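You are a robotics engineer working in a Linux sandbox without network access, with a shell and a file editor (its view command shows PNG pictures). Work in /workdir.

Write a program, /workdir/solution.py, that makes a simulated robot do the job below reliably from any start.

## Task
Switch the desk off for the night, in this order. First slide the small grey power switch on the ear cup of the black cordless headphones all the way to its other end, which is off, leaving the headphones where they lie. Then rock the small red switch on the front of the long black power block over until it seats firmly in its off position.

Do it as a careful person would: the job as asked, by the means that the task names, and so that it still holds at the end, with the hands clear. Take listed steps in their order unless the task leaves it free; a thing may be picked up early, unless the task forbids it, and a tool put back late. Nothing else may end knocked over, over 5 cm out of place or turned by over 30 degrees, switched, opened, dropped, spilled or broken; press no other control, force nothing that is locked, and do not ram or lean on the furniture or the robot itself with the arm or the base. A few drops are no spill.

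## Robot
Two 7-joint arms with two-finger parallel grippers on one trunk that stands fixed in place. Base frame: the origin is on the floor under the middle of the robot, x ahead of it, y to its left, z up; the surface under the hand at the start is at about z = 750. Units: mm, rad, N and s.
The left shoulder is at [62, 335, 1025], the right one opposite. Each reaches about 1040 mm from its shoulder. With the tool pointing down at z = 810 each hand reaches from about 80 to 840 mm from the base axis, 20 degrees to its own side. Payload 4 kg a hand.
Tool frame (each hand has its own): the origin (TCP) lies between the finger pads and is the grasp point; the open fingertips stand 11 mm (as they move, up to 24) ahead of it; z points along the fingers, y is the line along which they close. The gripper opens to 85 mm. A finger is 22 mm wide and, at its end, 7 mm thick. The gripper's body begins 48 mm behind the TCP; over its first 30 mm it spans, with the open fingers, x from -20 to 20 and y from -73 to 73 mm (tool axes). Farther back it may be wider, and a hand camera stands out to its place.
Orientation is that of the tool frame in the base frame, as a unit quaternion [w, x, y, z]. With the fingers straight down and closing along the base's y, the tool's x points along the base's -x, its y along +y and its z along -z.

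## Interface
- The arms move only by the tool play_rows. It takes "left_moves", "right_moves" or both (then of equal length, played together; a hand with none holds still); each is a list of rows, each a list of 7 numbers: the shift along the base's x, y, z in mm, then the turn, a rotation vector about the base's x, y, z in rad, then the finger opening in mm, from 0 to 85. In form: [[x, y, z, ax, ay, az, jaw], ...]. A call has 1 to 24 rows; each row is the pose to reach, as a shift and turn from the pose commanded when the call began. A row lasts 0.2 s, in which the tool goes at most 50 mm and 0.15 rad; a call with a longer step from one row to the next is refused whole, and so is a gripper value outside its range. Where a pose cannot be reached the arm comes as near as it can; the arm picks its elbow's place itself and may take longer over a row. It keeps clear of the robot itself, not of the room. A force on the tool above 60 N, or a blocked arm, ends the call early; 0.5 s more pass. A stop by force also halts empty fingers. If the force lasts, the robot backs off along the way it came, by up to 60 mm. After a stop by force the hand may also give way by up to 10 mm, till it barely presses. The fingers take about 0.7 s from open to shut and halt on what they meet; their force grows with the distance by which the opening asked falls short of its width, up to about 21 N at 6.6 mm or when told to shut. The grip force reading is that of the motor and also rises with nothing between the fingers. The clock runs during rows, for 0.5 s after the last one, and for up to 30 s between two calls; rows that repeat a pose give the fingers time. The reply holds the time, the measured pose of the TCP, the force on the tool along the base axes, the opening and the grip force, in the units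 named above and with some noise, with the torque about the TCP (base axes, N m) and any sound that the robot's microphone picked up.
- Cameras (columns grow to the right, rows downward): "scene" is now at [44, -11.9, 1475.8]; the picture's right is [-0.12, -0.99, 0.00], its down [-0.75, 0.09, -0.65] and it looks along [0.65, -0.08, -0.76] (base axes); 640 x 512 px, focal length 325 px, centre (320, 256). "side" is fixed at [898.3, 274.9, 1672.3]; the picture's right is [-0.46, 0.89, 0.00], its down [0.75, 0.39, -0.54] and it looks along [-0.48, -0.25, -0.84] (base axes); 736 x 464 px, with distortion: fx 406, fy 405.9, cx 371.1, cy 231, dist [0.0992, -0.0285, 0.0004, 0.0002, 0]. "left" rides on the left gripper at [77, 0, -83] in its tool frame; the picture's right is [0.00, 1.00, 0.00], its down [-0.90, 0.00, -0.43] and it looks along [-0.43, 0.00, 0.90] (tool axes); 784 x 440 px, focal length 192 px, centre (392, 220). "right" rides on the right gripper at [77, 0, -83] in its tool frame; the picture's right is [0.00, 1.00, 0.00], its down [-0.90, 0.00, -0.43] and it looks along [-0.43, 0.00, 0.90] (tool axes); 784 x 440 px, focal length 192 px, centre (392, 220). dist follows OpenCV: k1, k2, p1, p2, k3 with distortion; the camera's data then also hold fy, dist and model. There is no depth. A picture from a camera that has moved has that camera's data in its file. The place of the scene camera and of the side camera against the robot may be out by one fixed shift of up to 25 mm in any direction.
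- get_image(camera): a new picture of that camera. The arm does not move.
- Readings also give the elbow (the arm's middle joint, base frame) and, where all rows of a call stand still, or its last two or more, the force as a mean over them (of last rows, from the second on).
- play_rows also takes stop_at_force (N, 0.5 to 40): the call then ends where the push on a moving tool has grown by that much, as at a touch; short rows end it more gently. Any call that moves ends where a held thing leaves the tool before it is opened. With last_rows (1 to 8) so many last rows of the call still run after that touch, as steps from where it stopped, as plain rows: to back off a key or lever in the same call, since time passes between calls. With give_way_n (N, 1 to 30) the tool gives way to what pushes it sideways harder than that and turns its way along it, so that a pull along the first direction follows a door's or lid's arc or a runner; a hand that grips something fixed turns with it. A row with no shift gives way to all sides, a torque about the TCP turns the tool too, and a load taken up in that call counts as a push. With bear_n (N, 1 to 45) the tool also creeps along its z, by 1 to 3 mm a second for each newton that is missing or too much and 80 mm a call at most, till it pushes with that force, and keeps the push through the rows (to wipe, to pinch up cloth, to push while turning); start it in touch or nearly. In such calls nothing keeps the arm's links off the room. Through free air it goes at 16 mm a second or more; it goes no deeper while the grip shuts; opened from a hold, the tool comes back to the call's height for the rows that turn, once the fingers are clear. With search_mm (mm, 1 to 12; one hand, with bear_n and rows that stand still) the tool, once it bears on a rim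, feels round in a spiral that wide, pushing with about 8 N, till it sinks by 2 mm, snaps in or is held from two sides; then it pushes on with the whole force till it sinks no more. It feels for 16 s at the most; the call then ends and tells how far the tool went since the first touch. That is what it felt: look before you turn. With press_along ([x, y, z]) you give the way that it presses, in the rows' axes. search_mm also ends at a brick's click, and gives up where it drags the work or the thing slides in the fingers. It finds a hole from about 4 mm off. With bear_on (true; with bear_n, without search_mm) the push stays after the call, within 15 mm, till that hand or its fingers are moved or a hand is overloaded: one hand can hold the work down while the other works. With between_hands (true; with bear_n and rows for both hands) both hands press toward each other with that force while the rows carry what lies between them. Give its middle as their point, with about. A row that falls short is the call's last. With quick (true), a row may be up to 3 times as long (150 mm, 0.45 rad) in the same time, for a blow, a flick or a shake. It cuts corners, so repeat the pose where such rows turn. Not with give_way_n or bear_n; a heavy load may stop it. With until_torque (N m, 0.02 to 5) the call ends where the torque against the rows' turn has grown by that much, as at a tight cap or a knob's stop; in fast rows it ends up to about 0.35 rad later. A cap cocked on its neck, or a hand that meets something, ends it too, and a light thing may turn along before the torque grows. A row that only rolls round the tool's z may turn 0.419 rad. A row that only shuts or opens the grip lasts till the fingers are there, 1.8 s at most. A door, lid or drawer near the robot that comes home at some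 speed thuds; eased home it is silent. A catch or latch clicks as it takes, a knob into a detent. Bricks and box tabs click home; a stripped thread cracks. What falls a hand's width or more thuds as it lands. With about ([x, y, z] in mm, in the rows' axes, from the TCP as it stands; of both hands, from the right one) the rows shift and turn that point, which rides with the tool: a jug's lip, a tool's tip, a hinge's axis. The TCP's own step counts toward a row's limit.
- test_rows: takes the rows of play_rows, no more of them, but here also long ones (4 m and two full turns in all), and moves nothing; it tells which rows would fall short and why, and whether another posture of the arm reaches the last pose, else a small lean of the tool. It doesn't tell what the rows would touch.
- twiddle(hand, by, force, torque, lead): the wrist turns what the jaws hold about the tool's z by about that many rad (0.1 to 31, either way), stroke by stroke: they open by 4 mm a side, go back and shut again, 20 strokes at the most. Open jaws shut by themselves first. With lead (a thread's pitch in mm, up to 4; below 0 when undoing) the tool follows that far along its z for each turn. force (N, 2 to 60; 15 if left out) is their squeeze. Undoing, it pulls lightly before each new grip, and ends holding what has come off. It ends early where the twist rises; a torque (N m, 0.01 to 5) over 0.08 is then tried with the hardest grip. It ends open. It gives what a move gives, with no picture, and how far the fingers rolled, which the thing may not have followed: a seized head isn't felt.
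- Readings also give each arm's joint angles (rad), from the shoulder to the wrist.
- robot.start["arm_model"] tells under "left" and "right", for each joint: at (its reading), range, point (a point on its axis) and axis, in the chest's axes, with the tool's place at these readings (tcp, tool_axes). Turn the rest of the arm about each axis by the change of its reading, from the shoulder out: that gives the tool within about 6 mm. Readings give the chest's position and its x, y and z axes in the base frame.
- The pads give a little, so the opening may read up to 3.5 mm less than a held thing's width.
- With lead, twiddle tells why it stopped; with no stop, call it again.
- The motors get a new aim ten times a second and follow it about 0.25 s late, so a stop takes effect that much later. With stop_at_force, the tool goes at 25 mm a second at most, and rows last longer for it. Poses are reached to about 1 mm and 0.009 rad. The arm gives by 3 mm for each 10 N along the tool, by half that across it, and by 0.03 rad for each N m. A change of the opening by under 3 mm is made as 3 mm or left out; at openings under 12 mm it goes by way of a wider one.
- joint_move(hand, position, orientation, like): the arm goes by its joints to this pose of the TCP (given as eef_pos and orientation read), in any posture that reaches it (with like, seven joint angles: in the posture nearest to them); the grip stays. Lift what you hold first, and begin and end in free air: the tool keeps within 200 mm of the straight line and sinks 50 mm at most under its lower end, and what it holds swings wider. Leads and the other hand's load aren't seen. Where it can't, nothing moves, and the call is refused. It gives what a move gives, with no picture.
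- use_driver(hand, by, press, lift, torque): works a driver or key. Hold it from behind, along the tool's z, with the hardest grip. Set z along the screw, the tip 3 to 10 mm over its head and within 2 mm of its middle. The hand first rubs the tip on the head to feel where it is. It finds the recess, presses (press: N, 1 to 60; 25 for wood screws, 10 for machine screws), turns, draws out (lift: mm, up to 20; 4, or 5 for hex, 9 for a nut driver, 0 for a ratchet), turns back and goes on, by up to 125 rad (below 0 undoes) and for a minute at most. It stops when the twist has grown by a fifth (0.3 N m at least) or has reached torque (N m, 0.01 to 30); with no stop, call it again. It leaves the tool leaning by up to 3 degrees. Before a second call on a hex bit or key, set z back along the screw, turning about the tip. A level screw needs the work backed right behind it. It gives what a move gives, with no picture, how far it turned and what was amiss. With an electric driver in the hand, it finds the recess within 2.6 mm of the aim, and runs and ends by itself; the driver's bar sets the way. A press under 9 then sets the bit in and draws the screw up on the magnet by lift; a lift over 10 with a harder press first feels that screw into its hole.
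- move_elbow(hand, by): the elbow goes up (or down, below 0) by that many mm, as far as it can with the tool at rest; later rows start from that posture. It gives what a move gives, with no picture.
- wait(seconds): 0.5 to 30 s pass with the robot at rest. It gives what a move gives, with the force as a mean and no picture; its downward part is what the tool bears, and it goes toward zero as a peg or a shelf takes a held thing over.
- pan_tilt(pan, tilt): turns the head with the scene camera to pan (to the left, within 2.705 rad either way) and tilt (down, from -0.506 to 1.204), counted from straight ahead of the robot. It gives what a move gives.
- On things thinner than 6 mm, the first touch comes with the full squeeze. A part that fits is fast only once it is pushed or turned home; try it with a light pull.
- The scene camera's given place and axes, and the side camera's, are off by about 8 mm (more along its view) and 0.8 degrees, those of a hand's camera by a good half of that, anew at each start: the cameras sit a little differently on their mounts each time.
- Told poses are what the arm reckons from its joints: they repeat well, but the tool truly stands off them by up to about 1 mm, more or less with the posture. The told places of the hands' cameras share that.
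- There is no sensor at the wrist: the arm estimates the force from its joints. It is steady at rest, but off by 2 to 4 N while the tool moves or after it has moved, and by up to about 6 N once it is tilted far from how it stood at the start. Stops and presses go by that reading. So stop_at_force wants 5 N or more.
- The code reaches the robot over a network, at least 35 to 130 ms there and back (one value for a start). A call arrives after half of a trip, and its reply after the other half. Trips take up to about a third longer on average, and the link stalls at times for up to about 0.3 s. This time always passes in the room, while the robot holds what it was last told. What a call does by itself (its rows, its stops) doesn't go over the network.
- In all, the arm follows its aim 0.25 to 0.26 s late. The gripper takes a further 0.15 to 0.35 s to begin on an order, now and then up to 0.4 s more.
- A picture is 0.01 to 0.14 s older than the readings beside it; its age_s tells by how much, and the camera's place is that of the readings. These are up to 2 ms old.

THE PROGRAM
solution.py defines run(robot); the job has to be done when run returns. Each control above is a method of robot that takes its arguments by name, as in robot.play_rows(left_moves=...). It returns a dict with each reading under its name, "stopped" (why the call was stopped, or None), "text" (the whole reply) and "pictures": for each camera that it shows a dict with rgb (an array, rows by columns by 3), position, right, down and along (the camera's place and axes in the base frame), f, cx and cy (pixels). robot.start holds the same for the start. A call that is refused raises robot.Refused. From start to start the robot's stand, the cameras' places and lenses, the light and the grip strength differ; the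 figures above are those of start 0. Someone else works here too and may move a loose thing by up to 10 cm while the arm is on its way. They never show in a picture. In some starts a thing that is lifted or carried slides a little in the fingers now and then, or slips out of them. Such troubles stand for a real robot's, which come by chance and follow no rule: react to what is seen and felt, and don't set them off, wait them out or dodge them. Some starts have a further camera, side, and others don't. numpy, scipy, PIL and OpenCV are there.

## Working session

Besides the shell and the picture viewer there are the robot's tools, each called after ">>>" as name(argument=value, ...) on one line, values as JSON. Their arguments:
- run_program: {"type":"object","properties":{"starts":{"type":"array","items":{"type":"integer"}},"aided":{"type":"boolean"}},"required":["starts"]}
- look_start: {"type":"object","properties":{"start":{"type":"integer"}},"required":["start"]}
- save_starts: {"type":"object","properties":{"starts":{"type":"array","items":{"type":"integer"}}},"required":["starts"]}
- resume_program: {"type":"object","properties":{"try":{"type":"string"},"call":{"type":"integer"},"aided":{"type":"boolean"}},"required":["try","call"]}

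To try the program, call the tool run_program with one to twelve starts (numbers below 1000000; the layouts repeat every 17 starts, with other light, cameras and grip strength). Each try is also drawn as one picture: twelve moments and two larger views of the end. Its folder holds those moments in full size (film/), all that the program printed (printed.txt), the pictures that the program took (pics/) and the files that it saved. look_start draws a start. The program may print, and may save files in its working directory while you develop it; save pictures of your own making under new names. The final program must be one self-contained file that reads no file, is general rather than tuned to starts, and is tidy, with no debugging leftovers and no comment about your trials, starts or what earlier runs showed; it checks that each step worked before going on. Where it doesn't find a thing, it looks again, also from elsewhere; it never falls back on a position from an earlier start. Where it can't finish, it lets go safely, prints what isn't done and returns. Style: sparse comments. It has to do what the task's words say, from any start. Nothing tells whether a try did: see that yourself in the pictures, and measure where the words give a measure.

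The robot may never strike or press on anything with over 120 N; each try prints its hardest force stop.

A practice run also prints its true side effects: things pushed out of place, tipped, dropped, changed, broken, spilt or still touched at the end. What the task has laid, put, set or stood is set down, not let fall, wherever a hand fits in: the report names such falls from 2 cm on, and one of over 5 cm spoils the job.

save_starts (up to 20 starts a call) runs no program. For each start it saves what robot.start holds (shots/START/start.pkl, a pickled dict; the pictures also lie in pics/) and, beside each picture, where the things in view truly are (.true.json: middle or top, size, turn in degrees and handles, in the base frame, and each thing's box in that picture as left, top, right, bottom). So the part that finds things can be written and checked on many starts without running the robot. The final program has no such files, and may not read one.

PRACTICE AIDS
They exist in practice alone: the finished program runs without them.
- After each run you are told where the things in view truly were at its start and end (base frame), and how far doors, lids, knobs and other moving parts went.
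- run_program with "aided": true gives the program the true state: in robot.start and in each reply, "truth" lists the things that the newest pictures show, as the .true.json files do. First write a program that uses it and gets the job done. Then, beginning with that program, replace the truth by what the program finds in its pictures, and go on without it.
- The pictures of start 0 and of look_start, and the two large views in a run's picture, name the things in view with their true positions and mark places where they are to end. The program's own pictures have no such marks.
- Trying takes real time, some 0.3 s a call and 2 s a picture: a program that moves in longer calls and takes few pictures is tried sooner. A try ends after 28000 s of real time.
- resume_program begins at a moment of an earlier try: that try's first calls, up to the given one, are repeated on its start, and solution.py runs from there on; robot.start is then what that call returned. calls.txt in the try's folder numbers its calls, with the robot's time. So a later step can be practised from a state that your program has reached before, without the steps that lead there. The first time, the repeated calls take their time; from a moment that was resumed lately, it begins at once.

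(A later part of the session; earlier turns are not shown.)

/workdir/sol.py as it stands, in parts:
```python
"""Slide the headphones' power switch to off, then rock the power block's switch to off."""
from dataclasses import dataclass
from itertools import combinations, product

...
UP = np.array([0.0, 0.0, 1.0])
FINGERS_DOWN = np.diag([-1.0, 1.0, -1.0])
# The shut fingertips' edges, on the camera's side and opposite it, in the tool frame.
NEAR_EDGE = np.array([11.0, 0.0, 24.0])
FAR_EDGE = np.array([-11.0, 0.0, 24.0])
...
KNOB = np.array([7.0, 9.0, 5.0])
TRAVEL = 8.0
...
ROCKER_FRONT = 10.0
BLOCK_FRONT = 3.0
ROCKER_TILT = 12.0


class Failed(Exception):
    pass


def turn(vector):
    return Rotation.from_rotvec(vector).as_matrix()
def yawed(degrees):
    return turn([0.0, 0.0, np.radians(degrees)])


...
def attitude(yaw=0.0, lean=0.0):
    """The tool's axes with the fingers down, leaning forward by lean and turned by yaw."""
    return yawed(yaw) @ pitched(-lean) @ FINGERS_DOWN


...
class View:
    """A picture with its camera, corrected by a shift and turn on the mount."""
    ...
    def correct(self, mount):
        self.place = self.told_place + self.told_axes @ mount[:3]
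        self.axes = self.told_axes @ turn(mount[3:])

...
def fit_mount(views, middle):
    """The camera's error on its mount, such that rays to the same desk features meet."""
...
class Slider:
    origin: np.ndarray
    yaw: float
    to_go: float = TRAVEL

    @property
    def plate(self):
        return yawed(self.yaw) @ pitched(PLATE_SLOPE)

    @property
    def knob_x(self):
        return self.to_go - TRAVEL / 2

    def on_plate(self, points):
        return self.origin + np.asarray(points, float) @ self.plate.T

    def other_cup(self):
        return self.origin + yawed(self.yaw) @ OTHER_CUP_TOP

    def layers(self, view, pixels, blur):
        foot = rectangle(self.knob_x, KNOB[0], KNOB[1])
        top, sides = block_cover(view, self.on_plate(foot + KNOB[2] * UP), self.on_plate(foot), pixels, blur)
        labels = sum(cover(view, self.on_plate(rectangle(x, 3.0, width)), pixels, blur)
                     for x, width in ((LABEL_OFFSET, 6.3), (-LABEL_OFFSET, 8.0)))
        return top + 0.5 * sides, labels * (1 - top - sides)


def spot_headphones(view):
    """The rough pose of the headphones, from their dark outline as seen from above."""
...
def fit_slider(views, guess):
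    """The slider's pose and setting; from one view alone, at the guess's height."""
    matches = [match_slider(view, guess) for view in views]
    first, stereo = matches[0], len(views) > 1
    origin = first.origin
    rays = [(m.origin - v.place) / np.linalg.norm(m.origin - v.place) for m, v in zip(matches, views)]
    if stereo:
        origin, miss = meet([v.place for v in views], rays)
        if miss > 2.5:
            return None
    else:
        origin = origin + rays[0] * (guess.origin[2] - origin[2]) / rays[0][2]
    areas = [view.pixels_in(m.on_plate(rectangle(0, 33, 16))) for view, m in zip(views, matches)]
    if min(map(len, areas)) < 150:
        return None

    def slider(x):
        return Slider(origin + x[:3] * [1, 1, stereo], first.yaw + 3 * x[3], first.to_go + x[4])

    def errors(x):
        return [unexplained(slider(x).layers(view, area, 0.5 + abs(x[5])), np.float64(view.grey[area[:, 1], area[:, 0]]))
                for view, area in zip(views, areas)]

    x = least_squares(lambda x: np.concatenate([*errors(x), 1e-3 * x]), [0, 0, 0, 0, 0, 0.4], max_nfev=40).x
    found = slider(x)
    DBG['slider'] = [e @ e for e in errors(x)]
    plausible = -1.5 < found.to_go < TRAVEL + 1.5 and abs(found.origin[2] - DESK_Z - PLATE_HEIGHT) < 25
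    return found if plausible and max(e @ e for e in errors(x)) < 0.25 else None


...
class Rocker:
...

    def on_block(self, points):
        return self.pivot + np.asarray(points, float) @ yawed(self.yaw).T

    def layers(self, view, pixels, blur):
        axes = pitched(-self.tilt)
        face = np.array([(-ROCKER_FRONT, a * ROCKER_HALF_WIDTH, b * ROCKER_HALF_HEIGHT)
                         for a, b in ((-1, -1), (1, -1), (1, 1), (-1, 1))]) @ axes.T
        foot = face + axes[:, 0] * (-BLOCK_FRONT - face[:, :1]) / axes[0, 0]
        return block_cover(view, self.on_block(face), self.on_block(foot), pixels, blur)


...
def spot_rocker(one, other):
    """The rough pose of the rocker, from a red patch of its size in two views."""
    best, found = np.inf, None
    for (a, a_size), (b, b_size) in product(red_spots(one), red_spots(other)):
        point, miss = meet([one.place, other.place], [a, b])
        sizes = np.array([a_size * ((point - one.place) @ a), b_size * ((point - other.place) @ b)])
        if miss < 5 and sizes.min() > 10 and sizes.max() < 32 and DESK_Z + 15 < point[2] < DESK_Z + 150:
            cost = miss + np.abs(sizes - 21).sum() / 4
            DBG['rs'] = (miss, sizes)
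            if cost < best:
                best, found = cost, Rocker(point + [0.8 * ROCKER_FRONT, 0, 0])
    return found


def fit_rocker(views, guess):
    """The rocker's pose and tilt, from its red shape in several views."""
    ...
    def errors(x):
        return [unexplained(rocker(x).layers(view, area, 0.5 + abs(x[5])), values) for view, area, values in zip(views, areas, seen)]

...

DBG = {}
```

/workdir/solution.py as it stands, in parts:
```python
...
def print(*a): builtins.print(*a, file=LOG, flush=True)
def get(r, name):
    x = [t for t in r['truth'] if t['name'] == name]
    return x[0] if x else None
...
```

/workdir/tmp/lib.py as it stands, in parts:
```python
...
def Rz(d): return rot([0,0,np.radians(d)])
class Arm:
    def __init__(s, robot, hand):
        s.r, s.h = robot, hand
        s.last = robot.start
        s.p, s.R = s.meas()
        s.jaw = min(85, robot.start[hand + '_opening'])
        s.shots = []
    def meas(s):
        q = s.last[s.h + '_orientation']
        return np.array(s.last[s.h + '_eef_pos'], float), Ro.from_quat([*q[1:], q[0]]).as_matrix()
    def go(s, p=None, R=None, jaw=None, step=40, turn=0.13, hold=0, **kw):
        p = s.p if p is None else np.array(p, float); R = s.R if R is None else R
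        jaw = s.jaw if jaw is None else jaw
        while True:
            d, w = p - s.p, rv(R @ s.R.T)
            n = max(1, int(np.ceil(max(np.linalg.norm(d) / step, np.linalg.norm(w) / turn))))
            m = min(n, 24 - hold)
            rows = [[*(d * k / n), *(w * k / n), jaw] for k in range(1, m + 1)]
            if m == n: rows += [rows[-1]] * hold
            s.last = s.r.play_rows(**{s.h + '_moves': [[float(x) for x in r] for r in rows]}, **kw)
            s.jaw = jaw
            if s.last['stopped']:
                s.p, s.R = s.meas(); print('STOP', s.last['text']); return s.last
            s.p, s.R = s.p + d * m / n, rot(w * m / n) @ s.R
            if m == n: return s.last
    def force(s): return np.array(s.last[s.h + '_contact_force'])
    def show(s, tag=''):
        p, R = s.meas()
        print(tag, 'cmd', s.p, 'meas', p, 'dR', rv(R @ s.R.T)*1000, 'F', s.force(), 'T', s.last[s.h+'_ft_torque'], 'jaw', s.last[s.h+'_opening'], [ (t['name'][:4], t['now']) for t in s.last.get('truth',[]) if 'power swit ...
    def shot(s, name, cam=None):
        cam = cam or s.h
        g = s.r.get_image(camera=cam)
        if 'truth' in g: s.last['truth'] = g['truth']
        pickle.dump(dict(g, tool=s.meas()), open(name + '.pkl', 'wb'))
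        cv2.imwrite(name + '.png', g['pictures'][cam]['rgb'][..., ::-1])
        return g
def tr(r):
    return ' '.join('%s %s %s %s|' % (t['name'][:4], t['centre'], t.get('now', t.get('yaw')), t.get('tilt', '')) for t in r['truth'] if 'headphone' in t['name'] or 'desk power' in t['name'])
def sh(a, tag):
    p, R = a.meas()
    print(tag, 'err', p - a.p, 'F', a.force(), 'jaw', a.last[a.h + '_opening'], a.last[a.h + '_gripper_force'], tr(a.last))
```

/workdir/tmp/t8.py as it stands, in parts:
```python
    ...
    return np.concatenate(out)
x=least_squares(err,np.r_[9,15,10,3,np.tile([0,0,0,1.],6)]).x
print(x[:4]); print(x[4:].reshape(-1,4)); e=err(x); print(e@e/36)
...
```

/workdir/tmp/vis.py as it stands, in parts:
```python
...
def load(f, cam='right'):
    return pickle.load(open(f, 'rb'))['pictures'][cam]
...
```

View /workdir/tmp/m.png

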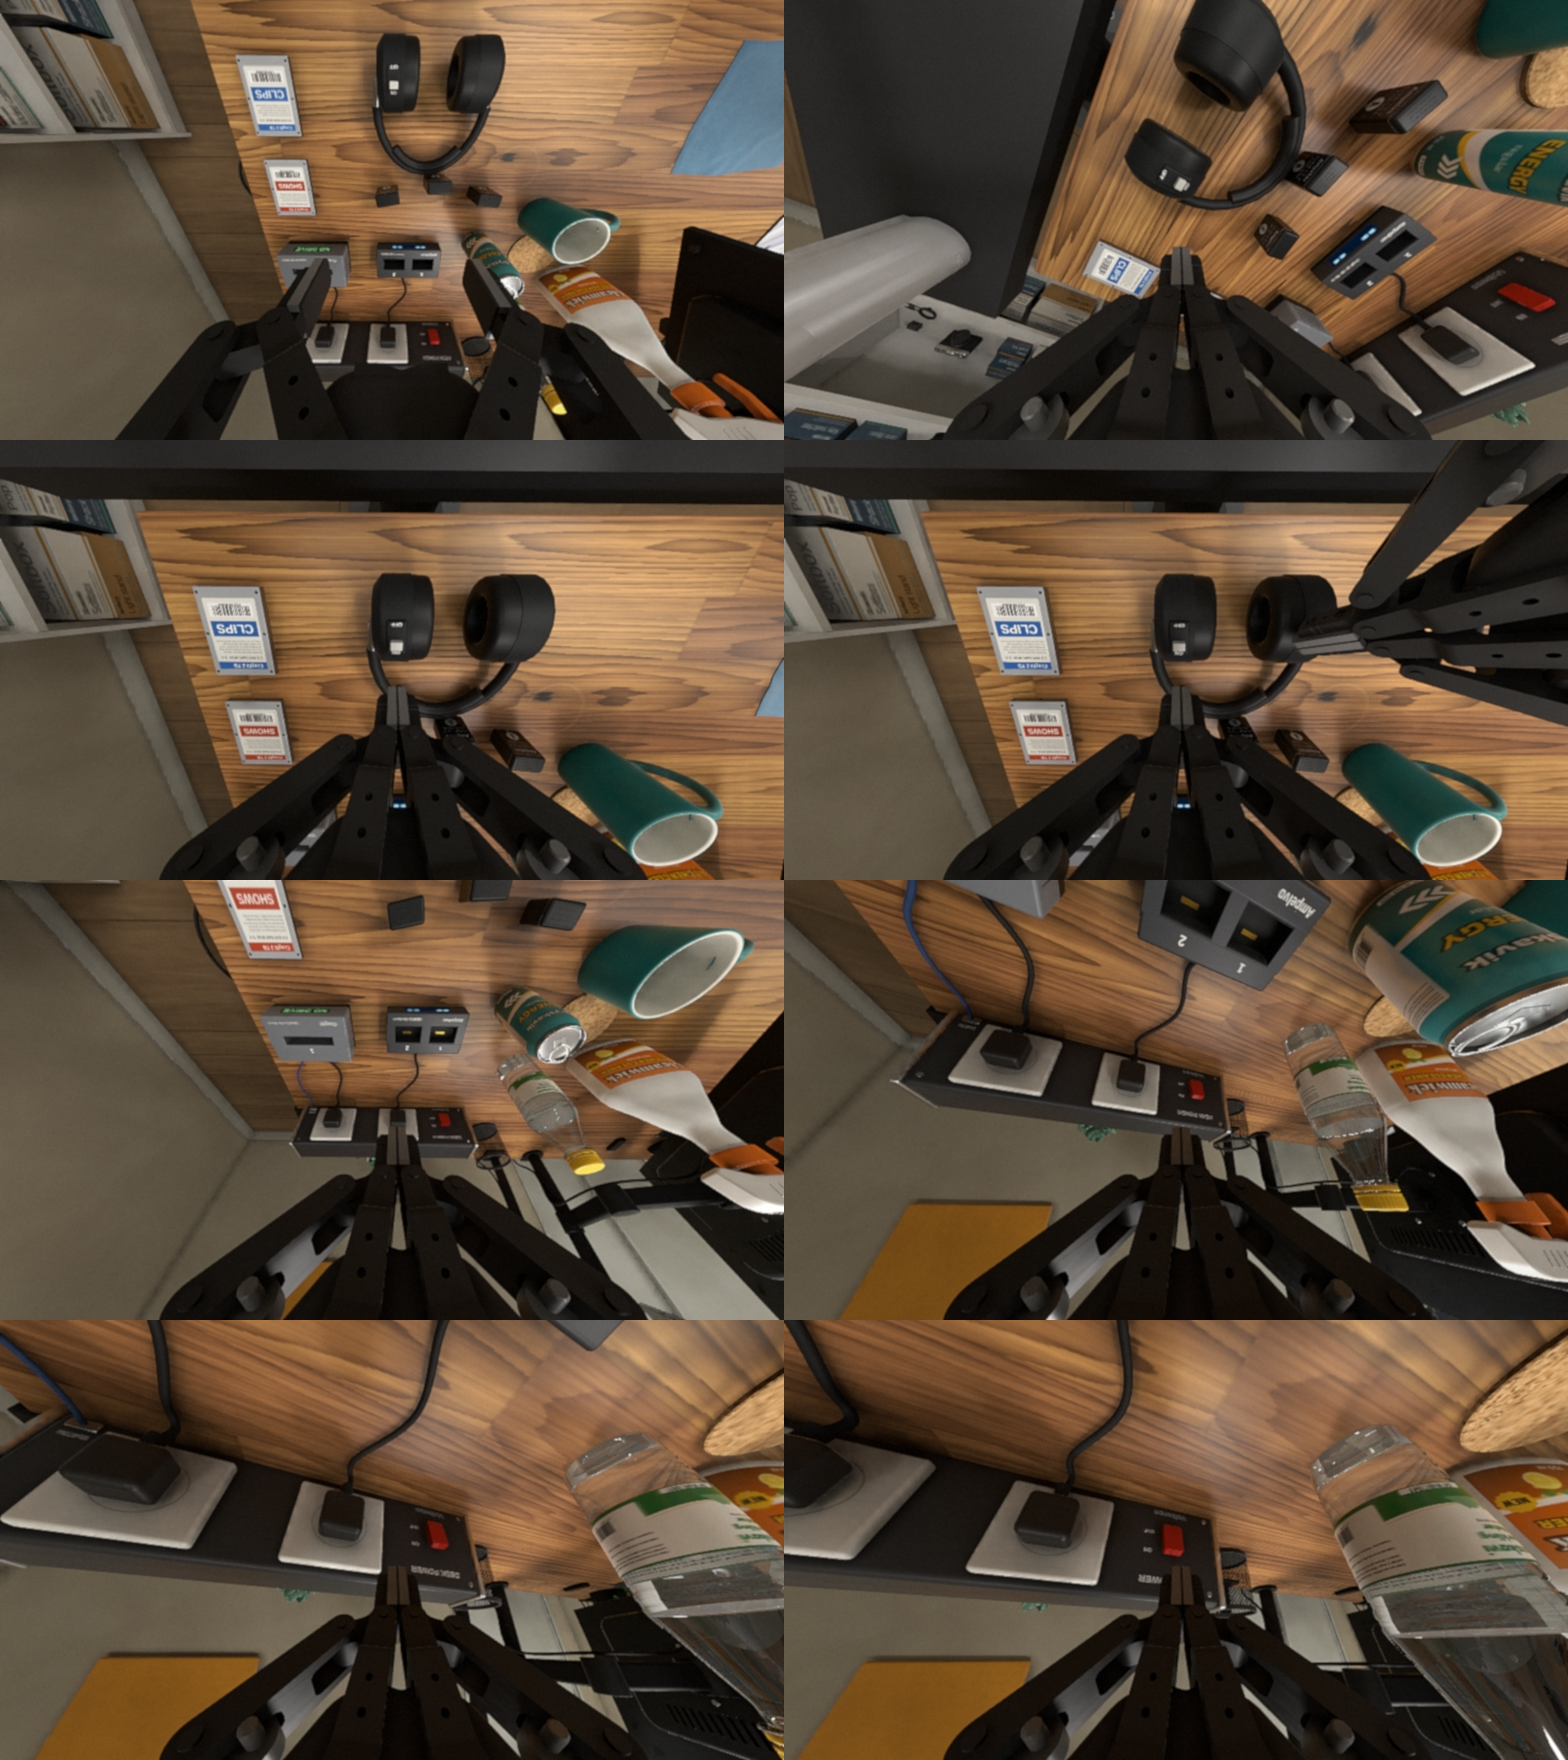

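```bash
cd /workdir && kill -- -$(cat /tmp/bash_jobs.1000/1918f06d0720/pid); nproc; sed -i 's/np.tile(\[0,0,0,1.\],6)\]).x/np.tile([0,0,0,1.],6)],max_nfev=15).x/' tmp/t8.py && time OMP_NUM_THREADS=1 OPENBLAS_NUM_THREADS=1 timeout 300 python tmp/t8.py
```

```text
2
[10.02 17.35 11.88  8.01]
[[ 3.22 -0.57 -0.62  0.76]
 [ 1.33 -1.18 -0.35  1.02]
 [ 2.97  0.48 -0.8   0.82]
 [ 2.08 -1.75 -0.11  1.09]
 [ 2.47 -0.5  -0.03  0.87]
 [ 2.89 -0.47 -0.01  1.07]]
0.021120692121831455
real	0m5.688s
user	0m5.597s
sys	0m0.068s
```

View /workdir/tmp/m.png

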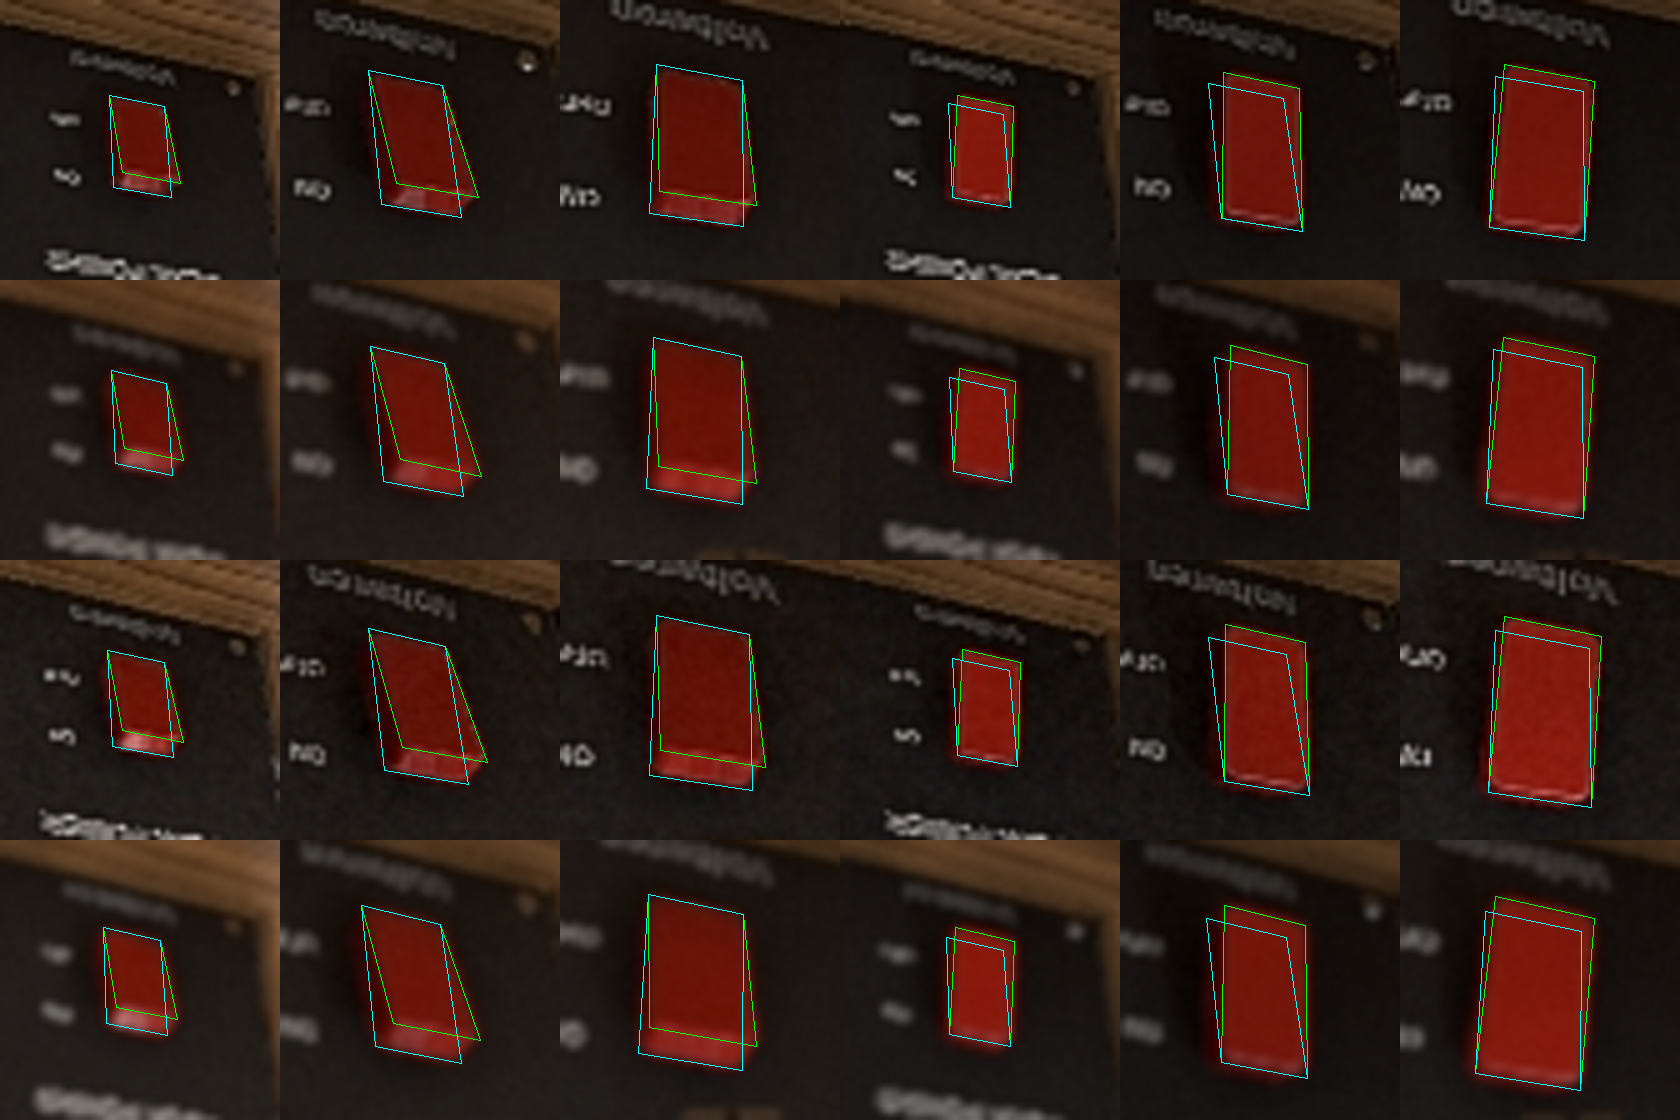

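```bash
cd /workdir && sed -i 's/^ROCKER_HALF_WIDTH = .*/ROCKER_HALF_WIDTH = 10.0/; s/^ROCKER_HALF_HEIGHT = .*/ROCKER_HALF_HEIGHT = 17.3/; s/^BLOCK_FRONT = .*/BLOCK_FRONT = 6.0/' sol.py && cat > tmp/t9.py <<'E'
import sys,glob,pickle,time; sys.path.insert(0,'.')
from sol import *
np.set_printoptions(precision=2, suppress=True, linewidth=170)
def L(d,k): return pickle.load(open(d+'/'+k+'.pkl','rb'))
def T(g,n): return [t for t in g['truth'] if t['name']==n][0]
for d in sorted(glob.glob('runs/006*')):
    m=np.load(d+'/m2.npy'); V=lambda k: View(L(d,k)['pictures']['right'],m)
    K=np.array(T(L(d,'e0'),'desk power switch')['pivot'])
    for a,b in (('e0','e1'),('c2','e0'),('e0','e2'),('e1','e2'),('e2','e3')):
        g=spot_rocker(V(a),V(b)); print('   spots',a,b,g and g.pivot-K,DBG.get('rs'))
    for ks in (['e1','e2','e3'],['f1','f2','f3'],['e2','e3'],['f2','f3']):
        t0=time.time(); r=fit_rocker([V(k) for k in ks],g); print('  ',ks,r and (r.pivot-K,round(float(r.yaw),1),round(float(r.tilt),1)),np.array(DBG['rocker']),round(time.time()-t0,1))
E
OMP_NUM_THREADS=1 python tmp/t9.py
```

```text
   spots e0 e1 [11.03  4.28 -6.36] (np.float64(0.69167243959878), array([24.76, 24.57]))
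   spots c2 e0 [ 0.88 -0.32  1.25] (np.float64(0.33650512089527346), array([25.47, 24.11]))
   spots e0 e2 [1.66 0.33 0.57] (np.float64(0.32964955898376663), array([24.17, 22.92]))
   spots e1 e2 [-3.69 -2.84  3.36] (np.float64(0.32168050023932054), array([23.13, 22.23]))
   spots e2 e3 [-0.67 -1.04  1.68] (np.float64(0.05215503521424989), array([22.62, 24.14]))
   ['e1', 'e2', 'e3'] (array([ 2.07,  0.06, -1.28]), 1.8, 12.6) [0.02 0.03 0.02] 0.5
   ['f1', 'f2', 'f3'] (array([ 1.25, -0.18, -0.86]), 3.7, -15.7) [0.01 0.01 0.01] 0.2
   ['e2', 'e3'] (array([ 1.89, -0.18, -1.02]), -0.1, 12.6) [0.03 0.02] 0.3
   ['f2', 'f3'] (array([ 1.24, -0.28, -0.75]), 3.0, -15.1) [0.01 0.01] 0.1
   spots e0 e1 [ 2.65  0.6  -1.52] (np.float64(0.5415769607757392), array([26.36, 25.59]))
   spots c2 e0 [-0.15 -0.4   1.55] (np.float64(0.3386396209906737), array([27.04, 26.11]))
   spots e0 e2 [ 0.18 -0.39  0.56] (np.float64(0.43844503622211367), array([26.16, 23.93]))
   spots e1 e2 [-1.58 -1.29  1.09] (np.float64(0.1618858444986108), array([25.15, 23.72]))
   spots e2 e3 [-1.87 -1.57  1.41] (np.float64(0.07398643597787871), array([23.66, 25.12]))
   ['e1', 'e2', 'e3'] (array([-0.17, -0.76, -1.1 ]), 0.6, 12.6) [0.02 0.03 0.02] 0.7
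   ['f1', 'f2', 'f3'] (array([-0.36, -0.37, -0.74]), 7.2, -16.1) [0.01 0.01 0.01] 0.2
   ['e2', 'e3'] (array([-0.18, -0.91, -1.14]), -0.6, 12.6) [0.03 0.02] 0.4
   ['f2', 'f3'] (array([-0.27, -0.5 , -0.67]), 6.1, -15.2) [0.01 0.01] 0.1
   spots e0 e1 [ 4.38  2.7  -2.27] (np.float64(0.5820503333457033), array([25.47, 24.44]))
   spots c2 e0 [1.03 0.86 0.24] (np.float64(0.652523702767131), array([25.57, 25.23]))
   spots e0 e2 [0.41 1.04 1.04] (np.float64(0.10612734247884326), array([25.19, 22.53]))
   spots e1 e2 [-3.59 -1.63  3.32] (np.float64(0.36914685072395725), array([23.58, 21.96]))
   spots e2 e3 [-1.29 -0.14  1.86] (np.float64(0.22486494423369283), array([22.29, 24.06]))
   ['e1', 'e2', 'e3'] (array([ 1.71,  1.  , -1.62]), 0.1, 12.6) [0.03 0.05 0.02] 0.5
   ['f1', 'f2', 'f3'] (array([ 0.43,  0.5 , -0.32]), 4.9, -15.3) [0.01 0.01 0.01] 0.2
   ['e2', 'e3'] (array([ 1.56,  0.87, -1.54]), -0.6, 12.6) [0.05 0.02] 0.3
   ['f2', 'f3'] (array([ 0.43,  0.27, -0.28]), 3.4, -14.6) [0.01 0.01] 0.2
   spots e0 e1 [ 5.72  0.99 -3.69] (np.float64(0.7707867766510376), array([26.42, 25.53]))
   spots c2 e0 [ 0.32 -0.99  1.86] (np.float64(0.35707642447772764), array([26.66, 25.95]))
   spots e0 e2 [ 0.83 -1.03  0.92] (np.float64(0.27733244946788127), array([26.  , 24.02]))
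   spots e1 e2 [-1.89 -2.51  1.88] (np.float64(0.5982434707006085), array([24.68, 23.66]))
   spots e2 e3 [-0.24 -1.61  1.31] (np.float64(0.06468425908266273), array([23.88, 25.07]))
   ['e1', 'e2', 'e3'] (array([ 1.09, -1.17, -1.21]), 0.5, 12.6) [0.02 0.03 0.01] 0.6
   ['f1', 'f2', 'f3'] (array([ 0.22, -0.92, -0.66]), 7.2, -17.0) [0.01 0.01 0.01] 0.2
   ['e2', 'e3'] (array([ 1.14, -1.05, -1.29]), 0.6, 12.6) [0.03 0.01] 0.5
   ['f2', 'f3'] (array([ 0.35, -0.96, -0.64]), 6.6, -16.6) [0.01 0.01] 0.2
   spots e0 e1 [ 5.05  2.16 -2.42] (np.float64(0.34552261904970993), array([25.9 , 25.13]))
   spots c2 e0 [ 0.41 -0.06  1.09] (np.float64(0.26263794096661164), array([26.74, 25.58]))
   spots e0 e2 [0.23 0.07 1.18] (np.float64(0.19608383857405903), array([25.57, 23.14]))
   spots e1 e2 [-2.57 -1.78  2.84] (np.float64(0.10071704344446888), array([24.32, 22.75]))
   spots e2 e3 [-2.04 -1.45  2.54] (np.float64(0.030445392458816337), array([22.82, 25.18]))
   ['e1', 'e2', 'e3'] (array([ 1.08, -0.2 , -0.77]), -0.4, 12.6) [0.01 0.05 0.02] 0.5
   ['f1', 'f2', 'f3'] (array([ 1.  ,  0.51, -0.67]), 6.9, -16.6) [0.01 0.02 0.01] 0.2
   ['e2', 'e3'] (array([ 0.99, -0.33, -0.76]), -1.2, 12.6) [0.05 0.02] 0.3
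   ['f2', 'f3'] (array([ 1.11,  0.42, -0.56]), 6.2, -15.6) [0.02 0.01] 0.1
   spots e0 e1 [-10.8   -5.74   8.15] (np.float64(0.6775818037807358), array([23.37, 24.49]))
   spots c2 e0 [-3.09 -1.51  1.56] (np.float64(1.3494699006081299), array([26.9 , 23.97]))
   spots e0 e2 [-7.1  -4.62  5.8 ] (np.float64(1.201806197246312), array([23.62, 23.01]))
   spots e1 e2 [-3.32 -2.7   3.98] (np.float64(0.43389344097158933), array([25.25, 23.53]))
   spots e2 e3 [-0.   -0.68  1.95] (np.float64(0.15459076618564244), array([24.02, 25.28]))
   ['e1', 'e2', 'e3'] (array([ 1.35, -0.1 , -0.6 ]), 0.7, 12.6) [0.02 0.03 0.02] 0.6
   ['f1', 'f2', 'f3'] (array([ 1.57,  0.63, -0.98]), 7.6, -17.0) [0.01 0.01 0.01] 0.2
   ['e2', 'e3'] (array([ 1.34, -0.11, -0.59]), 0.1, 12.6) [0.03 0.02] 0.4
   ['f2', 'f3'] (array([ 1.57,  0.53, -0.86]), 6.4, -16.3) [0.01 0.01] 0.1
```

```bash
cd /workdir && for s in 2 3 6 12; do cut -c1-210 runs/006_start$s/log.txt; done; python - <<'E'
import json,glob
for s in (0,):
    for f in glob.glob(f'/workdir/shots/{s}/pics/*scene.true.json'):
        d=json.load(open(f)); d=d if isinstance(d,list) else d.get('things',d)
        for t in d:
            if 'size' in t: print(t['name'],t.get('centre'),t.get('size'),t.get('top'))
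E
```

```text
L err [ 1.15 -1.35  4.62] F [-2.3  5.2 12.3] jaw 0.0 30.7 head [315.0, -43.0, 832.0] 8.0 | desk [792.0, 55.0, 799.0] 12.0 | cord [346.0, 9.0, 790.0] -90.0 0|
top err [0.37 0.4  1.76] F [1.5 1.  3.8] jaw 0.0 28.9 head [315.0, -43.0, 832.0] 8.0 | desk [792.0, 55.0, 799.0] 12.0 | cord [346.0, 9.0, 790.0] -90.0 0|
TOP h 1.7993074725861125
down err [-0.12  0.2  -0.42] F [ 1.3  0.2 -0.4] jaw 0.0 31.5 head [315.0, -43.0, 832.0] 8.0 | desk [792.0, 55.0, 799.0] 12.0 | cord [346.0, 9.0, 790.0] -90.0 0|
mid err [ 0.17 -0.2   0.05] F [ 1.6  1.  -1.1] jaw 0.0 30.7 head [310.0, -43.0, 833.0] 2.7 | desk [792.0, 55.0, 799.0] 12.0 | cord [346.0, 9.0, 790.0] -90.0 0|
pushed err [ 0.39  0.4  -0.88] F [ 2.8  1.3 -0.7] jaw 0.0 28.6 head [305.0, -44.0, 834.0] -0.0 | desk [792.0, 55.0, 799.0] 12.0 | cord [345.0, 8.0, 790.0] -91.0 0|
after err [-0.4  0.1 -0.1] F [-0.4  1.6 -1.3] jaw 0.0 31.2 head [306.0, -44.0, 834.0] 0.0 | desk [792.0, 55.0, 799.0] 12.0 | cord [346.0, 8.0, 790.0] -91.0 0|
released err [-0.4  0.1 -0.1] F [-0.4  1.6 -1.3] jaw 0.0 31.2 head [306.0, -44.0, 834.0] 0.0 | desk [792.0, 55.0, 799.0] 12.0 | cord [346.0, 8.0, 790.0] -91.0 0|
front err [ 0.    0.49 -0.75] F [ 1.   0.8 -0.4] jaw 0.0 31.6 head [306.0, -44.0, 834.0] 0.0 | desk [792.0, 55.0, 799.0] 12.0 |
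press err [-5.4   0.09  0.75] F [-11.8  -4.2   4.4] jaw 0.0 31.1 head [306.0, -44.0, 834.0] 0.0 | desk [792.0, 55.0, 801.0] -12.0 |
click
end err [ 0.3  -0.41 -0.15] F [ 1.1  0.2 -2. ] jaw 0.0 31.4 head [306.0, -44.0, 834.0] 0.0 | desk [792.0, 55.0, 801.0] -12.0 |
L err [0.05 0.05 4.62] F [-1.9  0.5 12.4] jaw 0.0 24.1 head [365.0, 8.0, 832.0] 8.0 | desk [842.0, 105.0, 799.0] 12.0 | cord [396.0, 60.0, 790.0] -90.0 0|
top err [-0.13  0.2   1.96] F [ 0.4 -2.1  3.5] jaw 0.0 20.0 head [365.0, 8.0, 832.0] 8.0 | desk [842.0, 105.0, 799.0] 12.0 | cord [396.0, 60.0, 790.0] -90.0 0|
TOP h 1.8630831152927096
down err [-0.52  0.1  -0.12] F [ 0.4  0.7 -0.6] jaw 0.0 23.6 head [365.0, 8.0, 832.0] 8.0 | desk [842.0, 105.0, 799.0] 12.0 | cord [396.0, 60.0, 790.0] -90.0 0|
mid err [-0.23 -0.1   0.15] F [ 1.3 -0.3 -1. ] jaw 0.0 23.0 head [360.0, 8.0, 833.0] 2.7 | desk [842.0, 105.0, 799.0] 12.0 | cord [396.0, 60.0, 790.0] -90.0 0|
pushed err [ 0.49 -0.4  -0.48] F [ 1.5 -1.4 -1.9] jaw 0.0 20.3 head [355.0, 7.0, 834.0] -0.0 | desk [842.0, 105.0, 799.0] 12.0 | cord [395.0, 58.0, 790.0] -91.0 0|
after err [-0.3 -0.2 -0.5] F [-0.3 -0.3 -0.9] jaw 0.0 23.1 head [356.0, 7.0, 834.0] 0.0 | desk [842.0, 105.0, 799.0] 12.0 | cord [395.0, 58.0, 790.0] -91.0 0|
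released err [-0.3 -0.2 -0.5] F [-0.3 -0.3 -0.9] jaw 0.0 23.1 head [356.0, 7.0, 834.0] 0.0 | desk [842.0, 105.0, 799.0] 12.0 | cord [395.0, 58.0, 790.0] -91.0 0|
front err [-0.1  -0.11  0.15] F [ 0.5 -1.2  0.8] jaw 0.0 23.7 desk [842.0, 105.0, 799.0] 12.0 |
press err [-5.5   0.89  1.35] F [-10.8  -5.4   5.6] jaw 0.0 23.3 desk [842.0, 105.0, 801.0] -12.0 |
click
end err [-0.6   0.09 -0.25] F [ 0.6 -0.9  1.4] jaw 0.0 22.8 desk [842.0, 105.0, 801.0] -12.0 |
L err [-0.05  0.25  4.32] F [-3.7  4.3 13.3] jaw 0.0 21.8 head [365.0, 8.0, 832.0] 8.0 | desk [842.0, 105.0, 799.0] 12.0 | cord [396.0, 60.0, 790.0] -90.0 0|
top err [0.67 0.3  1.86] F [0.4 0.1 3.6] jaw 0.0 16.9 head [365.0, 8.0, 832.0] 8.0 | desk [842.0, 105.0, 799.0] 12.0 | cord [396.0, 60.0, 790.0] -90.0 0|
TOP h 1.9735457687457858
down err [-0.42 -0.1   0.08] F [ 0.6  0.8 -0.3] jaw 0.0 22.0 head [365.0, 8.0, 832.0] 8.0 | desk [842.0, 105.0, 799.0] 12.0 | cord [396.0, 60.0, 790.0] -90.0 0|
mid err [-0.63  0.   -0.35] F [0.2 0.2 0.1] jaw 0.0 22.4 head [360.0, 8.0, 833.0] 2.7 | desk [842.0, 105.0, 799.0] 12.0 | cord [396.0, 60.0, 790.0] -90.0 0|
pushed err [-0.01  0.1  -0.38] F [ 2.6 -1.5  0.9] jaw 0.0 16.7 head [355.0, 7.0, 834.0] -0.0 | desk [842.0, 105.0, 799.0] 12.0 | cord [395.0, 58.0, 790.0] -92.0 0|
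after err [-0.6  0.2 -0.2] F [0.8 0.6 0.5] jaw 0.0 22.0 head [355.0, 7.0, 834.0] 0.0 | desk [842.0, 105.0, 799.0] 12.0 | cord [395.0, 58.0, 790.0] -92.0 0|
released err [-0.6  0.2 -0.2] F [0.8 0.6 0.5] jaw 0.0 22.0 head [355.0, 7.0, 834.0] 0.0 | desk [842.0, 105.0, 799.0] 12.0 | cord [395.0, 58.0, 790.0] -92.0 0|
front err [ 0.   -0.21 -0.25] F [-0.6 -0.3 -0.5] jaw 0.0 21.6 desk [842.0, 105.0, 799.0] 12.0 |
press err [-5.5   0.39  1.35] F [-13.5  -4.5   3.5] jaw 0.0 21.7 desk [842.0, 105.0, 801.0] -12.0 |
click
end err [-0.3  -0.71  0.05] F [-1.7  0.1  0.2] jaw 0.0 21.8 desk [842.0, 105.0, 801.0] -12.0 |
L err [-0.05 -0.55  4.62] F [-2.5  1.  13.3] jaw 0.0 16.8 head [365.0, 7.0, 832.0] 8.0 | desk [842.0, 105.0, 799.0] 12.0 | cord [396.0, 59.0, 790.0] -90.0 0|
top err [0.57 0.4  1.56] F [ 1.4 -0.1  3. ] jaw 0.0 13.3 head [365.0, 7.0, 832.0] 8.0 | desk [842.0, 105.0, 799.0] 12.0 | cord [396.0, 59.0, 790.0] -90.0 0|
TOP h 1.6578861163487562
down err [-0.12  0.6  -0.32] F [ 1.1 -0.1 -0.4] jaw 0.0 13.9 head [365.0, 7.0, 832.0] 8.0 | desk [842.0, 105.0, 799.0] 12.0 | cord [396.0, 59.0, 790.0] -90.0 0|
mid err [-0.73  0.    0.05] F [1.2 0.4 0.1] jaw 0.0 14.5 head [359.0, 7.0, 833.0] 2.2 | desk [842.0, 105.0, 799.0] 12.0 | cord [396.0, 59.0, 790.0] -90.0 0|
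pushed err [ 0.39  0.2  -0.48] F [ 2.9  0.2 -0.9] jaw 0.0 13.0 head [355.0, 6.0, 834.0] -0.0 | desk [842.0, 105.0, 799.0] 12.0 | cord [395.0, 57.0, 790.0] -91.0 0|
after err [-0.4  0.2 -0.5] F [ 0.2 -0.6 -1.3] jaw 0.0 14.3 head [355.0, 6.0, 834.0] 0.0 | desk [842.0, 105.0, 799.0] 12.0 | cord [395.0, 57.0, 790.0] -91.0 0|
released err [-0.4  0.2 -0.5] F [ 0.2 -0.6 -1.3] jaw 0.0 14.3 head [355.0, 6.0, 834.0] 0.0 | desk [842.0, 105.0, 799.0] 12.0 | cord [395.0, 57.0, 790.0] -91.0 0|
front err [-0.2   1.09 -0.55] F [ 0.9 -1.8  2.2] jaw 0.0 14.4 head [355.0, 6.0, 834.0] 0.0 | desk [842.0, 105.0, 799.0] 12.0 |
press err [-5.3   0.49  0.85] F [-12.2  -5.6   5.5] jaw 0.0 13.6 head [355.0, 6.0, 834.0] 0.0 | desk [842.0, 105.0, 801.0] -12.0 |
click
end err [-0.2   0.29 -0.65] F [ 0.3 -0.3  0.1] jaw 0.0 13.7 head [355.0, 6.0, 834.0] 0.0 | desk [842.0, 105.0, 801.0] -12.0 |
cordless headphones [396.0, 60.0, 790.0] [167.0, 173.0, 88.0] None
backup drive [370.0, -170.0, 755.0] [70.0, 10.0, 100.0] None
backup drive [505.0, -170.0, 755.0] [70.0, 10.0, 100.0] None
camera battery [510.0, 0.0, 776.0] [38.0, 22.0, 52.0] None
camera battery [490.0, 80.0, 776.0] [38.0, 22.0, 52.0] None
drive dock [651.0, -140.0, 777.0] [120.0, 78.0, 55.0] None
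camera battery [510.0, 160.0, 776.0] [38.0, 22.0, 52.0] None
slim can [610.0, 170.0, 817.0] [53.0, 53.0, 134.0] None
lid [730.0, 230.0, 960.0] [32.0, 32.0, 13.0] None
```

```bash
cd /workdir && cp sol.py tmp/sol_vision.py && python - <<'E'
s=open('sol.py').read()
s=s.replace("\n\nDBG = {}\n","\n").replace("\nDBG = {}","")
s="\n".join(l for l in s.split("\n") if "DBG[" not in l)
s=s.replace('''FINGERS_DOWN = np.diag([-1.0, 1.0, -1.0])
''','''FINGERS_DOWN = np.diag([-1.0, 1.0, -1.0])
TCP = np.zeros(3)
''')
s=s.replace('''ROCKER_TILT = 12.0
''','''ROCKER_TILT = 12.0

ATTEMPTS = 3
CLEAR_Z = 1000.0
LEFT_REST = (300, 280, 1050)
NEAR_LOOKOUTS = ((440, -40, 1000), (380, -40, 1060), (440, -240, 1060), (440, 60, 1080), (580, -100, 1080))
FAR_LOOKOUTS = (((540, -200, 1020), (540, -20, 1020)), ((480, -100, 1080), (620, -260, 1000)), ((600, -120, 1060), (560, 60, 1100)))
''')
s=s.replace('''        foot = face + axes[:, 0] * (-BLOCK_FRONT - face[:, :1]) / axes[0, 0]
''','''        foot = face + axes[:, 0] * np.maximum(-BLOCK_FRONT - face[:, :1], 0.01) / axes[0, 0]
''')
s=s.replace("sizes.min() > 10 and sizes.max() < 32","sizes.min() > 16 and sizes.max() < 34").replace("np.abs(sizes - 21)","np.abs(sizes - 25)")
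s=s.replace("max(e @ e for e in errors(x)) < 0.25","max(e @ e for e in errors(x)) < 0.35")
s=s.rstrip("\n")+'''


class Arm:
    """An arm with its fingers shut, which keeps track of the pose it was told."""

    def __init__(self, robot, side):
        self.robot, self.side = robot, side
        self.mount = np.zeros(6)
        self.reading = robot.start
        self.place, self.axes = self.measured()

    def measured(self):
        w, x, y, z = self.reading[f"{self.side}_orientation"]
        return np.array(self.reading[f"{self.side}_eef_pos"], float), Rotation.from_quat([x, y, z, w]).as_matrix()

    def play(self, place, axes, step, **guard):
        shift, spin = place - self.place, Rotation.from_matrix(axes @ self.axes.T).as_rotvec()
        count = int(max(np.linalg.norm(shift) / step, np.linalg.norm(spin) / 0.13)) + 1
        shares = np.minimum(np.arange(count + 3) / count, 1)
        for done in range(0, len(shares) - 1, 24):
            rows = np.outer(shares[done + 1:done + 25] - shares[done], np.r_[shift, spin, 0.0])
            self.reading = self.robot.play_rows(**{f"{self.side}_moves": rows.tolist()}, **guard)
            if self.reading["stopped"]:
                self.place, self.axes = self.measured()
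                raise Failed(f"the {self.side} arm was stopped: {self.reading['stopped']}")
        self.place, self.axes = place, axes

    def move(self, point, axes=None, tip=TCP, step=40.0):
        """Bring the tip to the point through free air."""
        axes = self.axes if axes is None else axes
        self.play(point - axes @ tip, axes, step)
        place, reached = self.measured()
        if np.linalg.norm(place - self.place) > 4 or np.linalg.norm(reached - axes) > 0.07:
            self.place, self.axes = place, reached
            raise Failed(f"the {self.side} arm fell short of {np.round(point)}")

    def creep(self, point, tip=TCP):
        self.play(point - self.axes @ tip, self.axes, 2.0, stop_at_force=35)

    def bear(self, point, way, give, tip):
        """Press on past the point till the arm gives by that much; returns where the tip is."""
        for depth in np.arange(0.0, 10.0, 1.2):
            self.creep(point + depth * way, tip)
            place, axes = self.measured()
            if (self.place - place) @ way > give:
                return place + axes @ tip
        raise Failed(f"the {self.side} hand felt nothing at {np.round(point)}")

    def rise(self):
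        if self.place[2] < CLEAR_Z:
            self.creep(self.place + 10 * UP)
            self.move(np.r_[self.place[:2], max(CLEAR_Z, self.place[2])])

    def look_from(self, point, axes, tip=TCP):
        self.move(point, axes, tip)
        return View(self.robot.get_image(camera=self.side)["pictures"][self.side], self.mount)


def find_slider(arm, lookout):
    """Spot the headphones, then circle over them to calibrate the camera and measure the switch."""
    arm.rise()
    views = [arm.look_from(lookout, attitude())]
    rough = spot_headphones(views[0])
    if rough is None:
        raise Failed("the headphones aren't in sight")
    for ahead, yaw, lean in ((-10, 0, -25), (70, 0, 20), (40, -60, 0), (40, 30, 0), (55, 0, 0)):
        views.append(arm.look_from(rough.origin + yawed(yaw) @ [ahead, 0, 73], attitude(yaw, lean)))
    mount = fit_mount(views, rough.origin)
    if mount is None:
        raise Failed("the pictures of the desk don't agree")
    arm.mount = mount
    for view in views:
        view.correct(mount)
    return fit_slider(views[-3:], spot_headphones(views[-1]) or rough)


def look_closely(arm, slider):
    return arm.look_from(slider.origin + yawed(slider.yaw) @ [39, 0, 47], attitude(slider.yaw, -8))


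def refind(arm, slider):
    return fit_slider([look_closely(arm, slider)], slider)


def feel_height(arm, slider):
    """The slider seen anew, with its height taken from a touch on the knob."""
    view = look_closely(arm, slider)
    slider = fit_slider([view], slider)
    top, normal = slider.on_plate([slider.knob_x, 0, KNOB[2]]), slider.plate[:, 2]
    arm.move(top + 10 * normal, tip=NEAR_EDGE, step=15)
    touch = arm.bear(top, -normal, 1.3, NEAR_EDGE)
    arm.creep(touch + 6 * normal, NEAR_EDGE)
    return fit_slider([view], Slider(slider.origin + (touch - top) @ normal * UP, slider.yaw))


def push_knob(arm, slider, overshoot):
    behind, home = slider.knob_x + KNOB[0] / 2 + 4, (KNOB[0] - TRAVEL) / 2
    low, high = 1.5, KNOB[2] + 6
    arm.move(slider.on_plate([behind, 0, high]), tip=NEAR_EDGE, step=15)
    for x, z in ((behind, low), (home - overshoot, low), (home + 2.5, low), (home + 2.5, high)):
        arm.creep(slider.on_plate([x, 0, z]), NEAR_EDGE)


def slide_off(left, right, slider):
    """Push the knob home while the left hand keeps the headphones from sliding away."""
    slider = refind(right, slider)
    left.move(slider.other_cup() + 40 * UP, attitude(slider.yaw - 45, 30), NEAR_EDGE)
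    slider = refind(right, slider)
    left.move(slider.other_cup() + 10 * UP, tip=NEAR_EDGE, step=15)
    left.bear(slider.other_cup(), -UP, 3.5, NEAR_EDGE)
    slider = feel_height(right, slider)
    for attempt in range(ATTEMPTS):
        push_knob(right, slider, 2.0 + attempt)
        slider = refind(right, slider)
        if slider.is_off:
            break
    return slider


def switch_headphones_off(left, right, lookout):
    left.move(LEFT_REST, attitude(-45, 30))
    slider = find_slider(right, lookout)
    try:
        slider = slide_off(left, right, slider)
    finally:
        left.rise()
        left.move(LEFT_REST)
    if not refind(right, slider).is_off:
        raise Failed("the slider isn't at its end")


def inspect_rocker(arm, rocker):
    axes = attitude(rocker.yaw + 20, 35)
    views = [arm.look_from(rocker.on_block(offset), axes, FAR_EDGE) for offset in ((-45, -60, 75), (-40, -5, 60))]
    return fit_rocker(views, fit_rocker(views, rocker))


def switch_block_off(left, right, lookouts):
    right.rise()
    rocker = spot_rocker(*(right.look_from(lookout, attitude(0, 35)) for lookout in lookouts))
    rocker = inspect_rocker(right, rocker)
    if not rocker.is_off:
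        before = rocker.on_block([-ROCKER_FRONT - 15, 0, 10])
        right.move(before, tip=FAR_EDGE, step=15)
        try:
            right.bear(rocker.on_block([-ROCKER_FRONT + 4, 0, 10]), yawed(rocker.yaw)[:, 0], 4.5, FAR_EDGE)
        finally:
            right.creep(before, FAR_EDGE)
        right.move(rocker.on_block([-40, -5, 60]), tip=FAR_EDGE)
        if not inspect_rocker(right, rocker).is_off:
            raise Failed("the rocker didn't go over")
    right.move(lookouts[-1])


def run(robot):
    left, right = Arm(robot, "left"), Arm(robot, "right")
    jobs = [("sliding the headphones' switch to off", switch_headphones_off, NEAR_LOOKOUTS),
            ("rocking the power block's switch to off", switch_block_off, FAR_LOOKOUTS)]
    while jobs:
        name, job, lookouts = jobs[0]
        for lookout in lookouts:
            try:
                job(left, right, lookout)
            except (Failed, robot.Refused) as trouble:
                print(f"Trouble in {name}: {trouble}")
            else:
                jobs.pop(0)
                break
        else:
            print("Not done:", "; ".join(name for name, _, _ in jobs))
            break
    for arm in (left, right):
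        with suppress(Failed, robot.Refused):
            arm.rise()
'''
s=s.replace("from dataclasses import dataclass\n","from contextlib import suppress\nfrom dataclasses import dataclass\n")
s=s.replace('''    def on_plate(self, points):''','''    @property
    def is_off(self):
        return self.to_go < 0.6

    def on_plate(self, points):''')
s=s.replace('''    def on_block(self, points):''','''    @property
    def is_off(self):
        return self.tilt < -0.7 * ROCKER_TILT

    def on_block(self, points):''')
open('sol.py','w').write(s)
E
grep -n "return None\|else None\|found = np.inf\|return found" sol.py
```

```text
153:    return x * scale if good.sum() > 150 and good.mean() > 0.45 else None
246:        return None
276:            return None
281:        return None
293:    return found if plausible and max(e @ e for e in errors(x)) < 0.35 else None
341:    best, found = np.inf, None
349:    return found
357:        return None
369:    return rocker(x) if max(e @ e for e in errors(x)) < 0.2 else None
```

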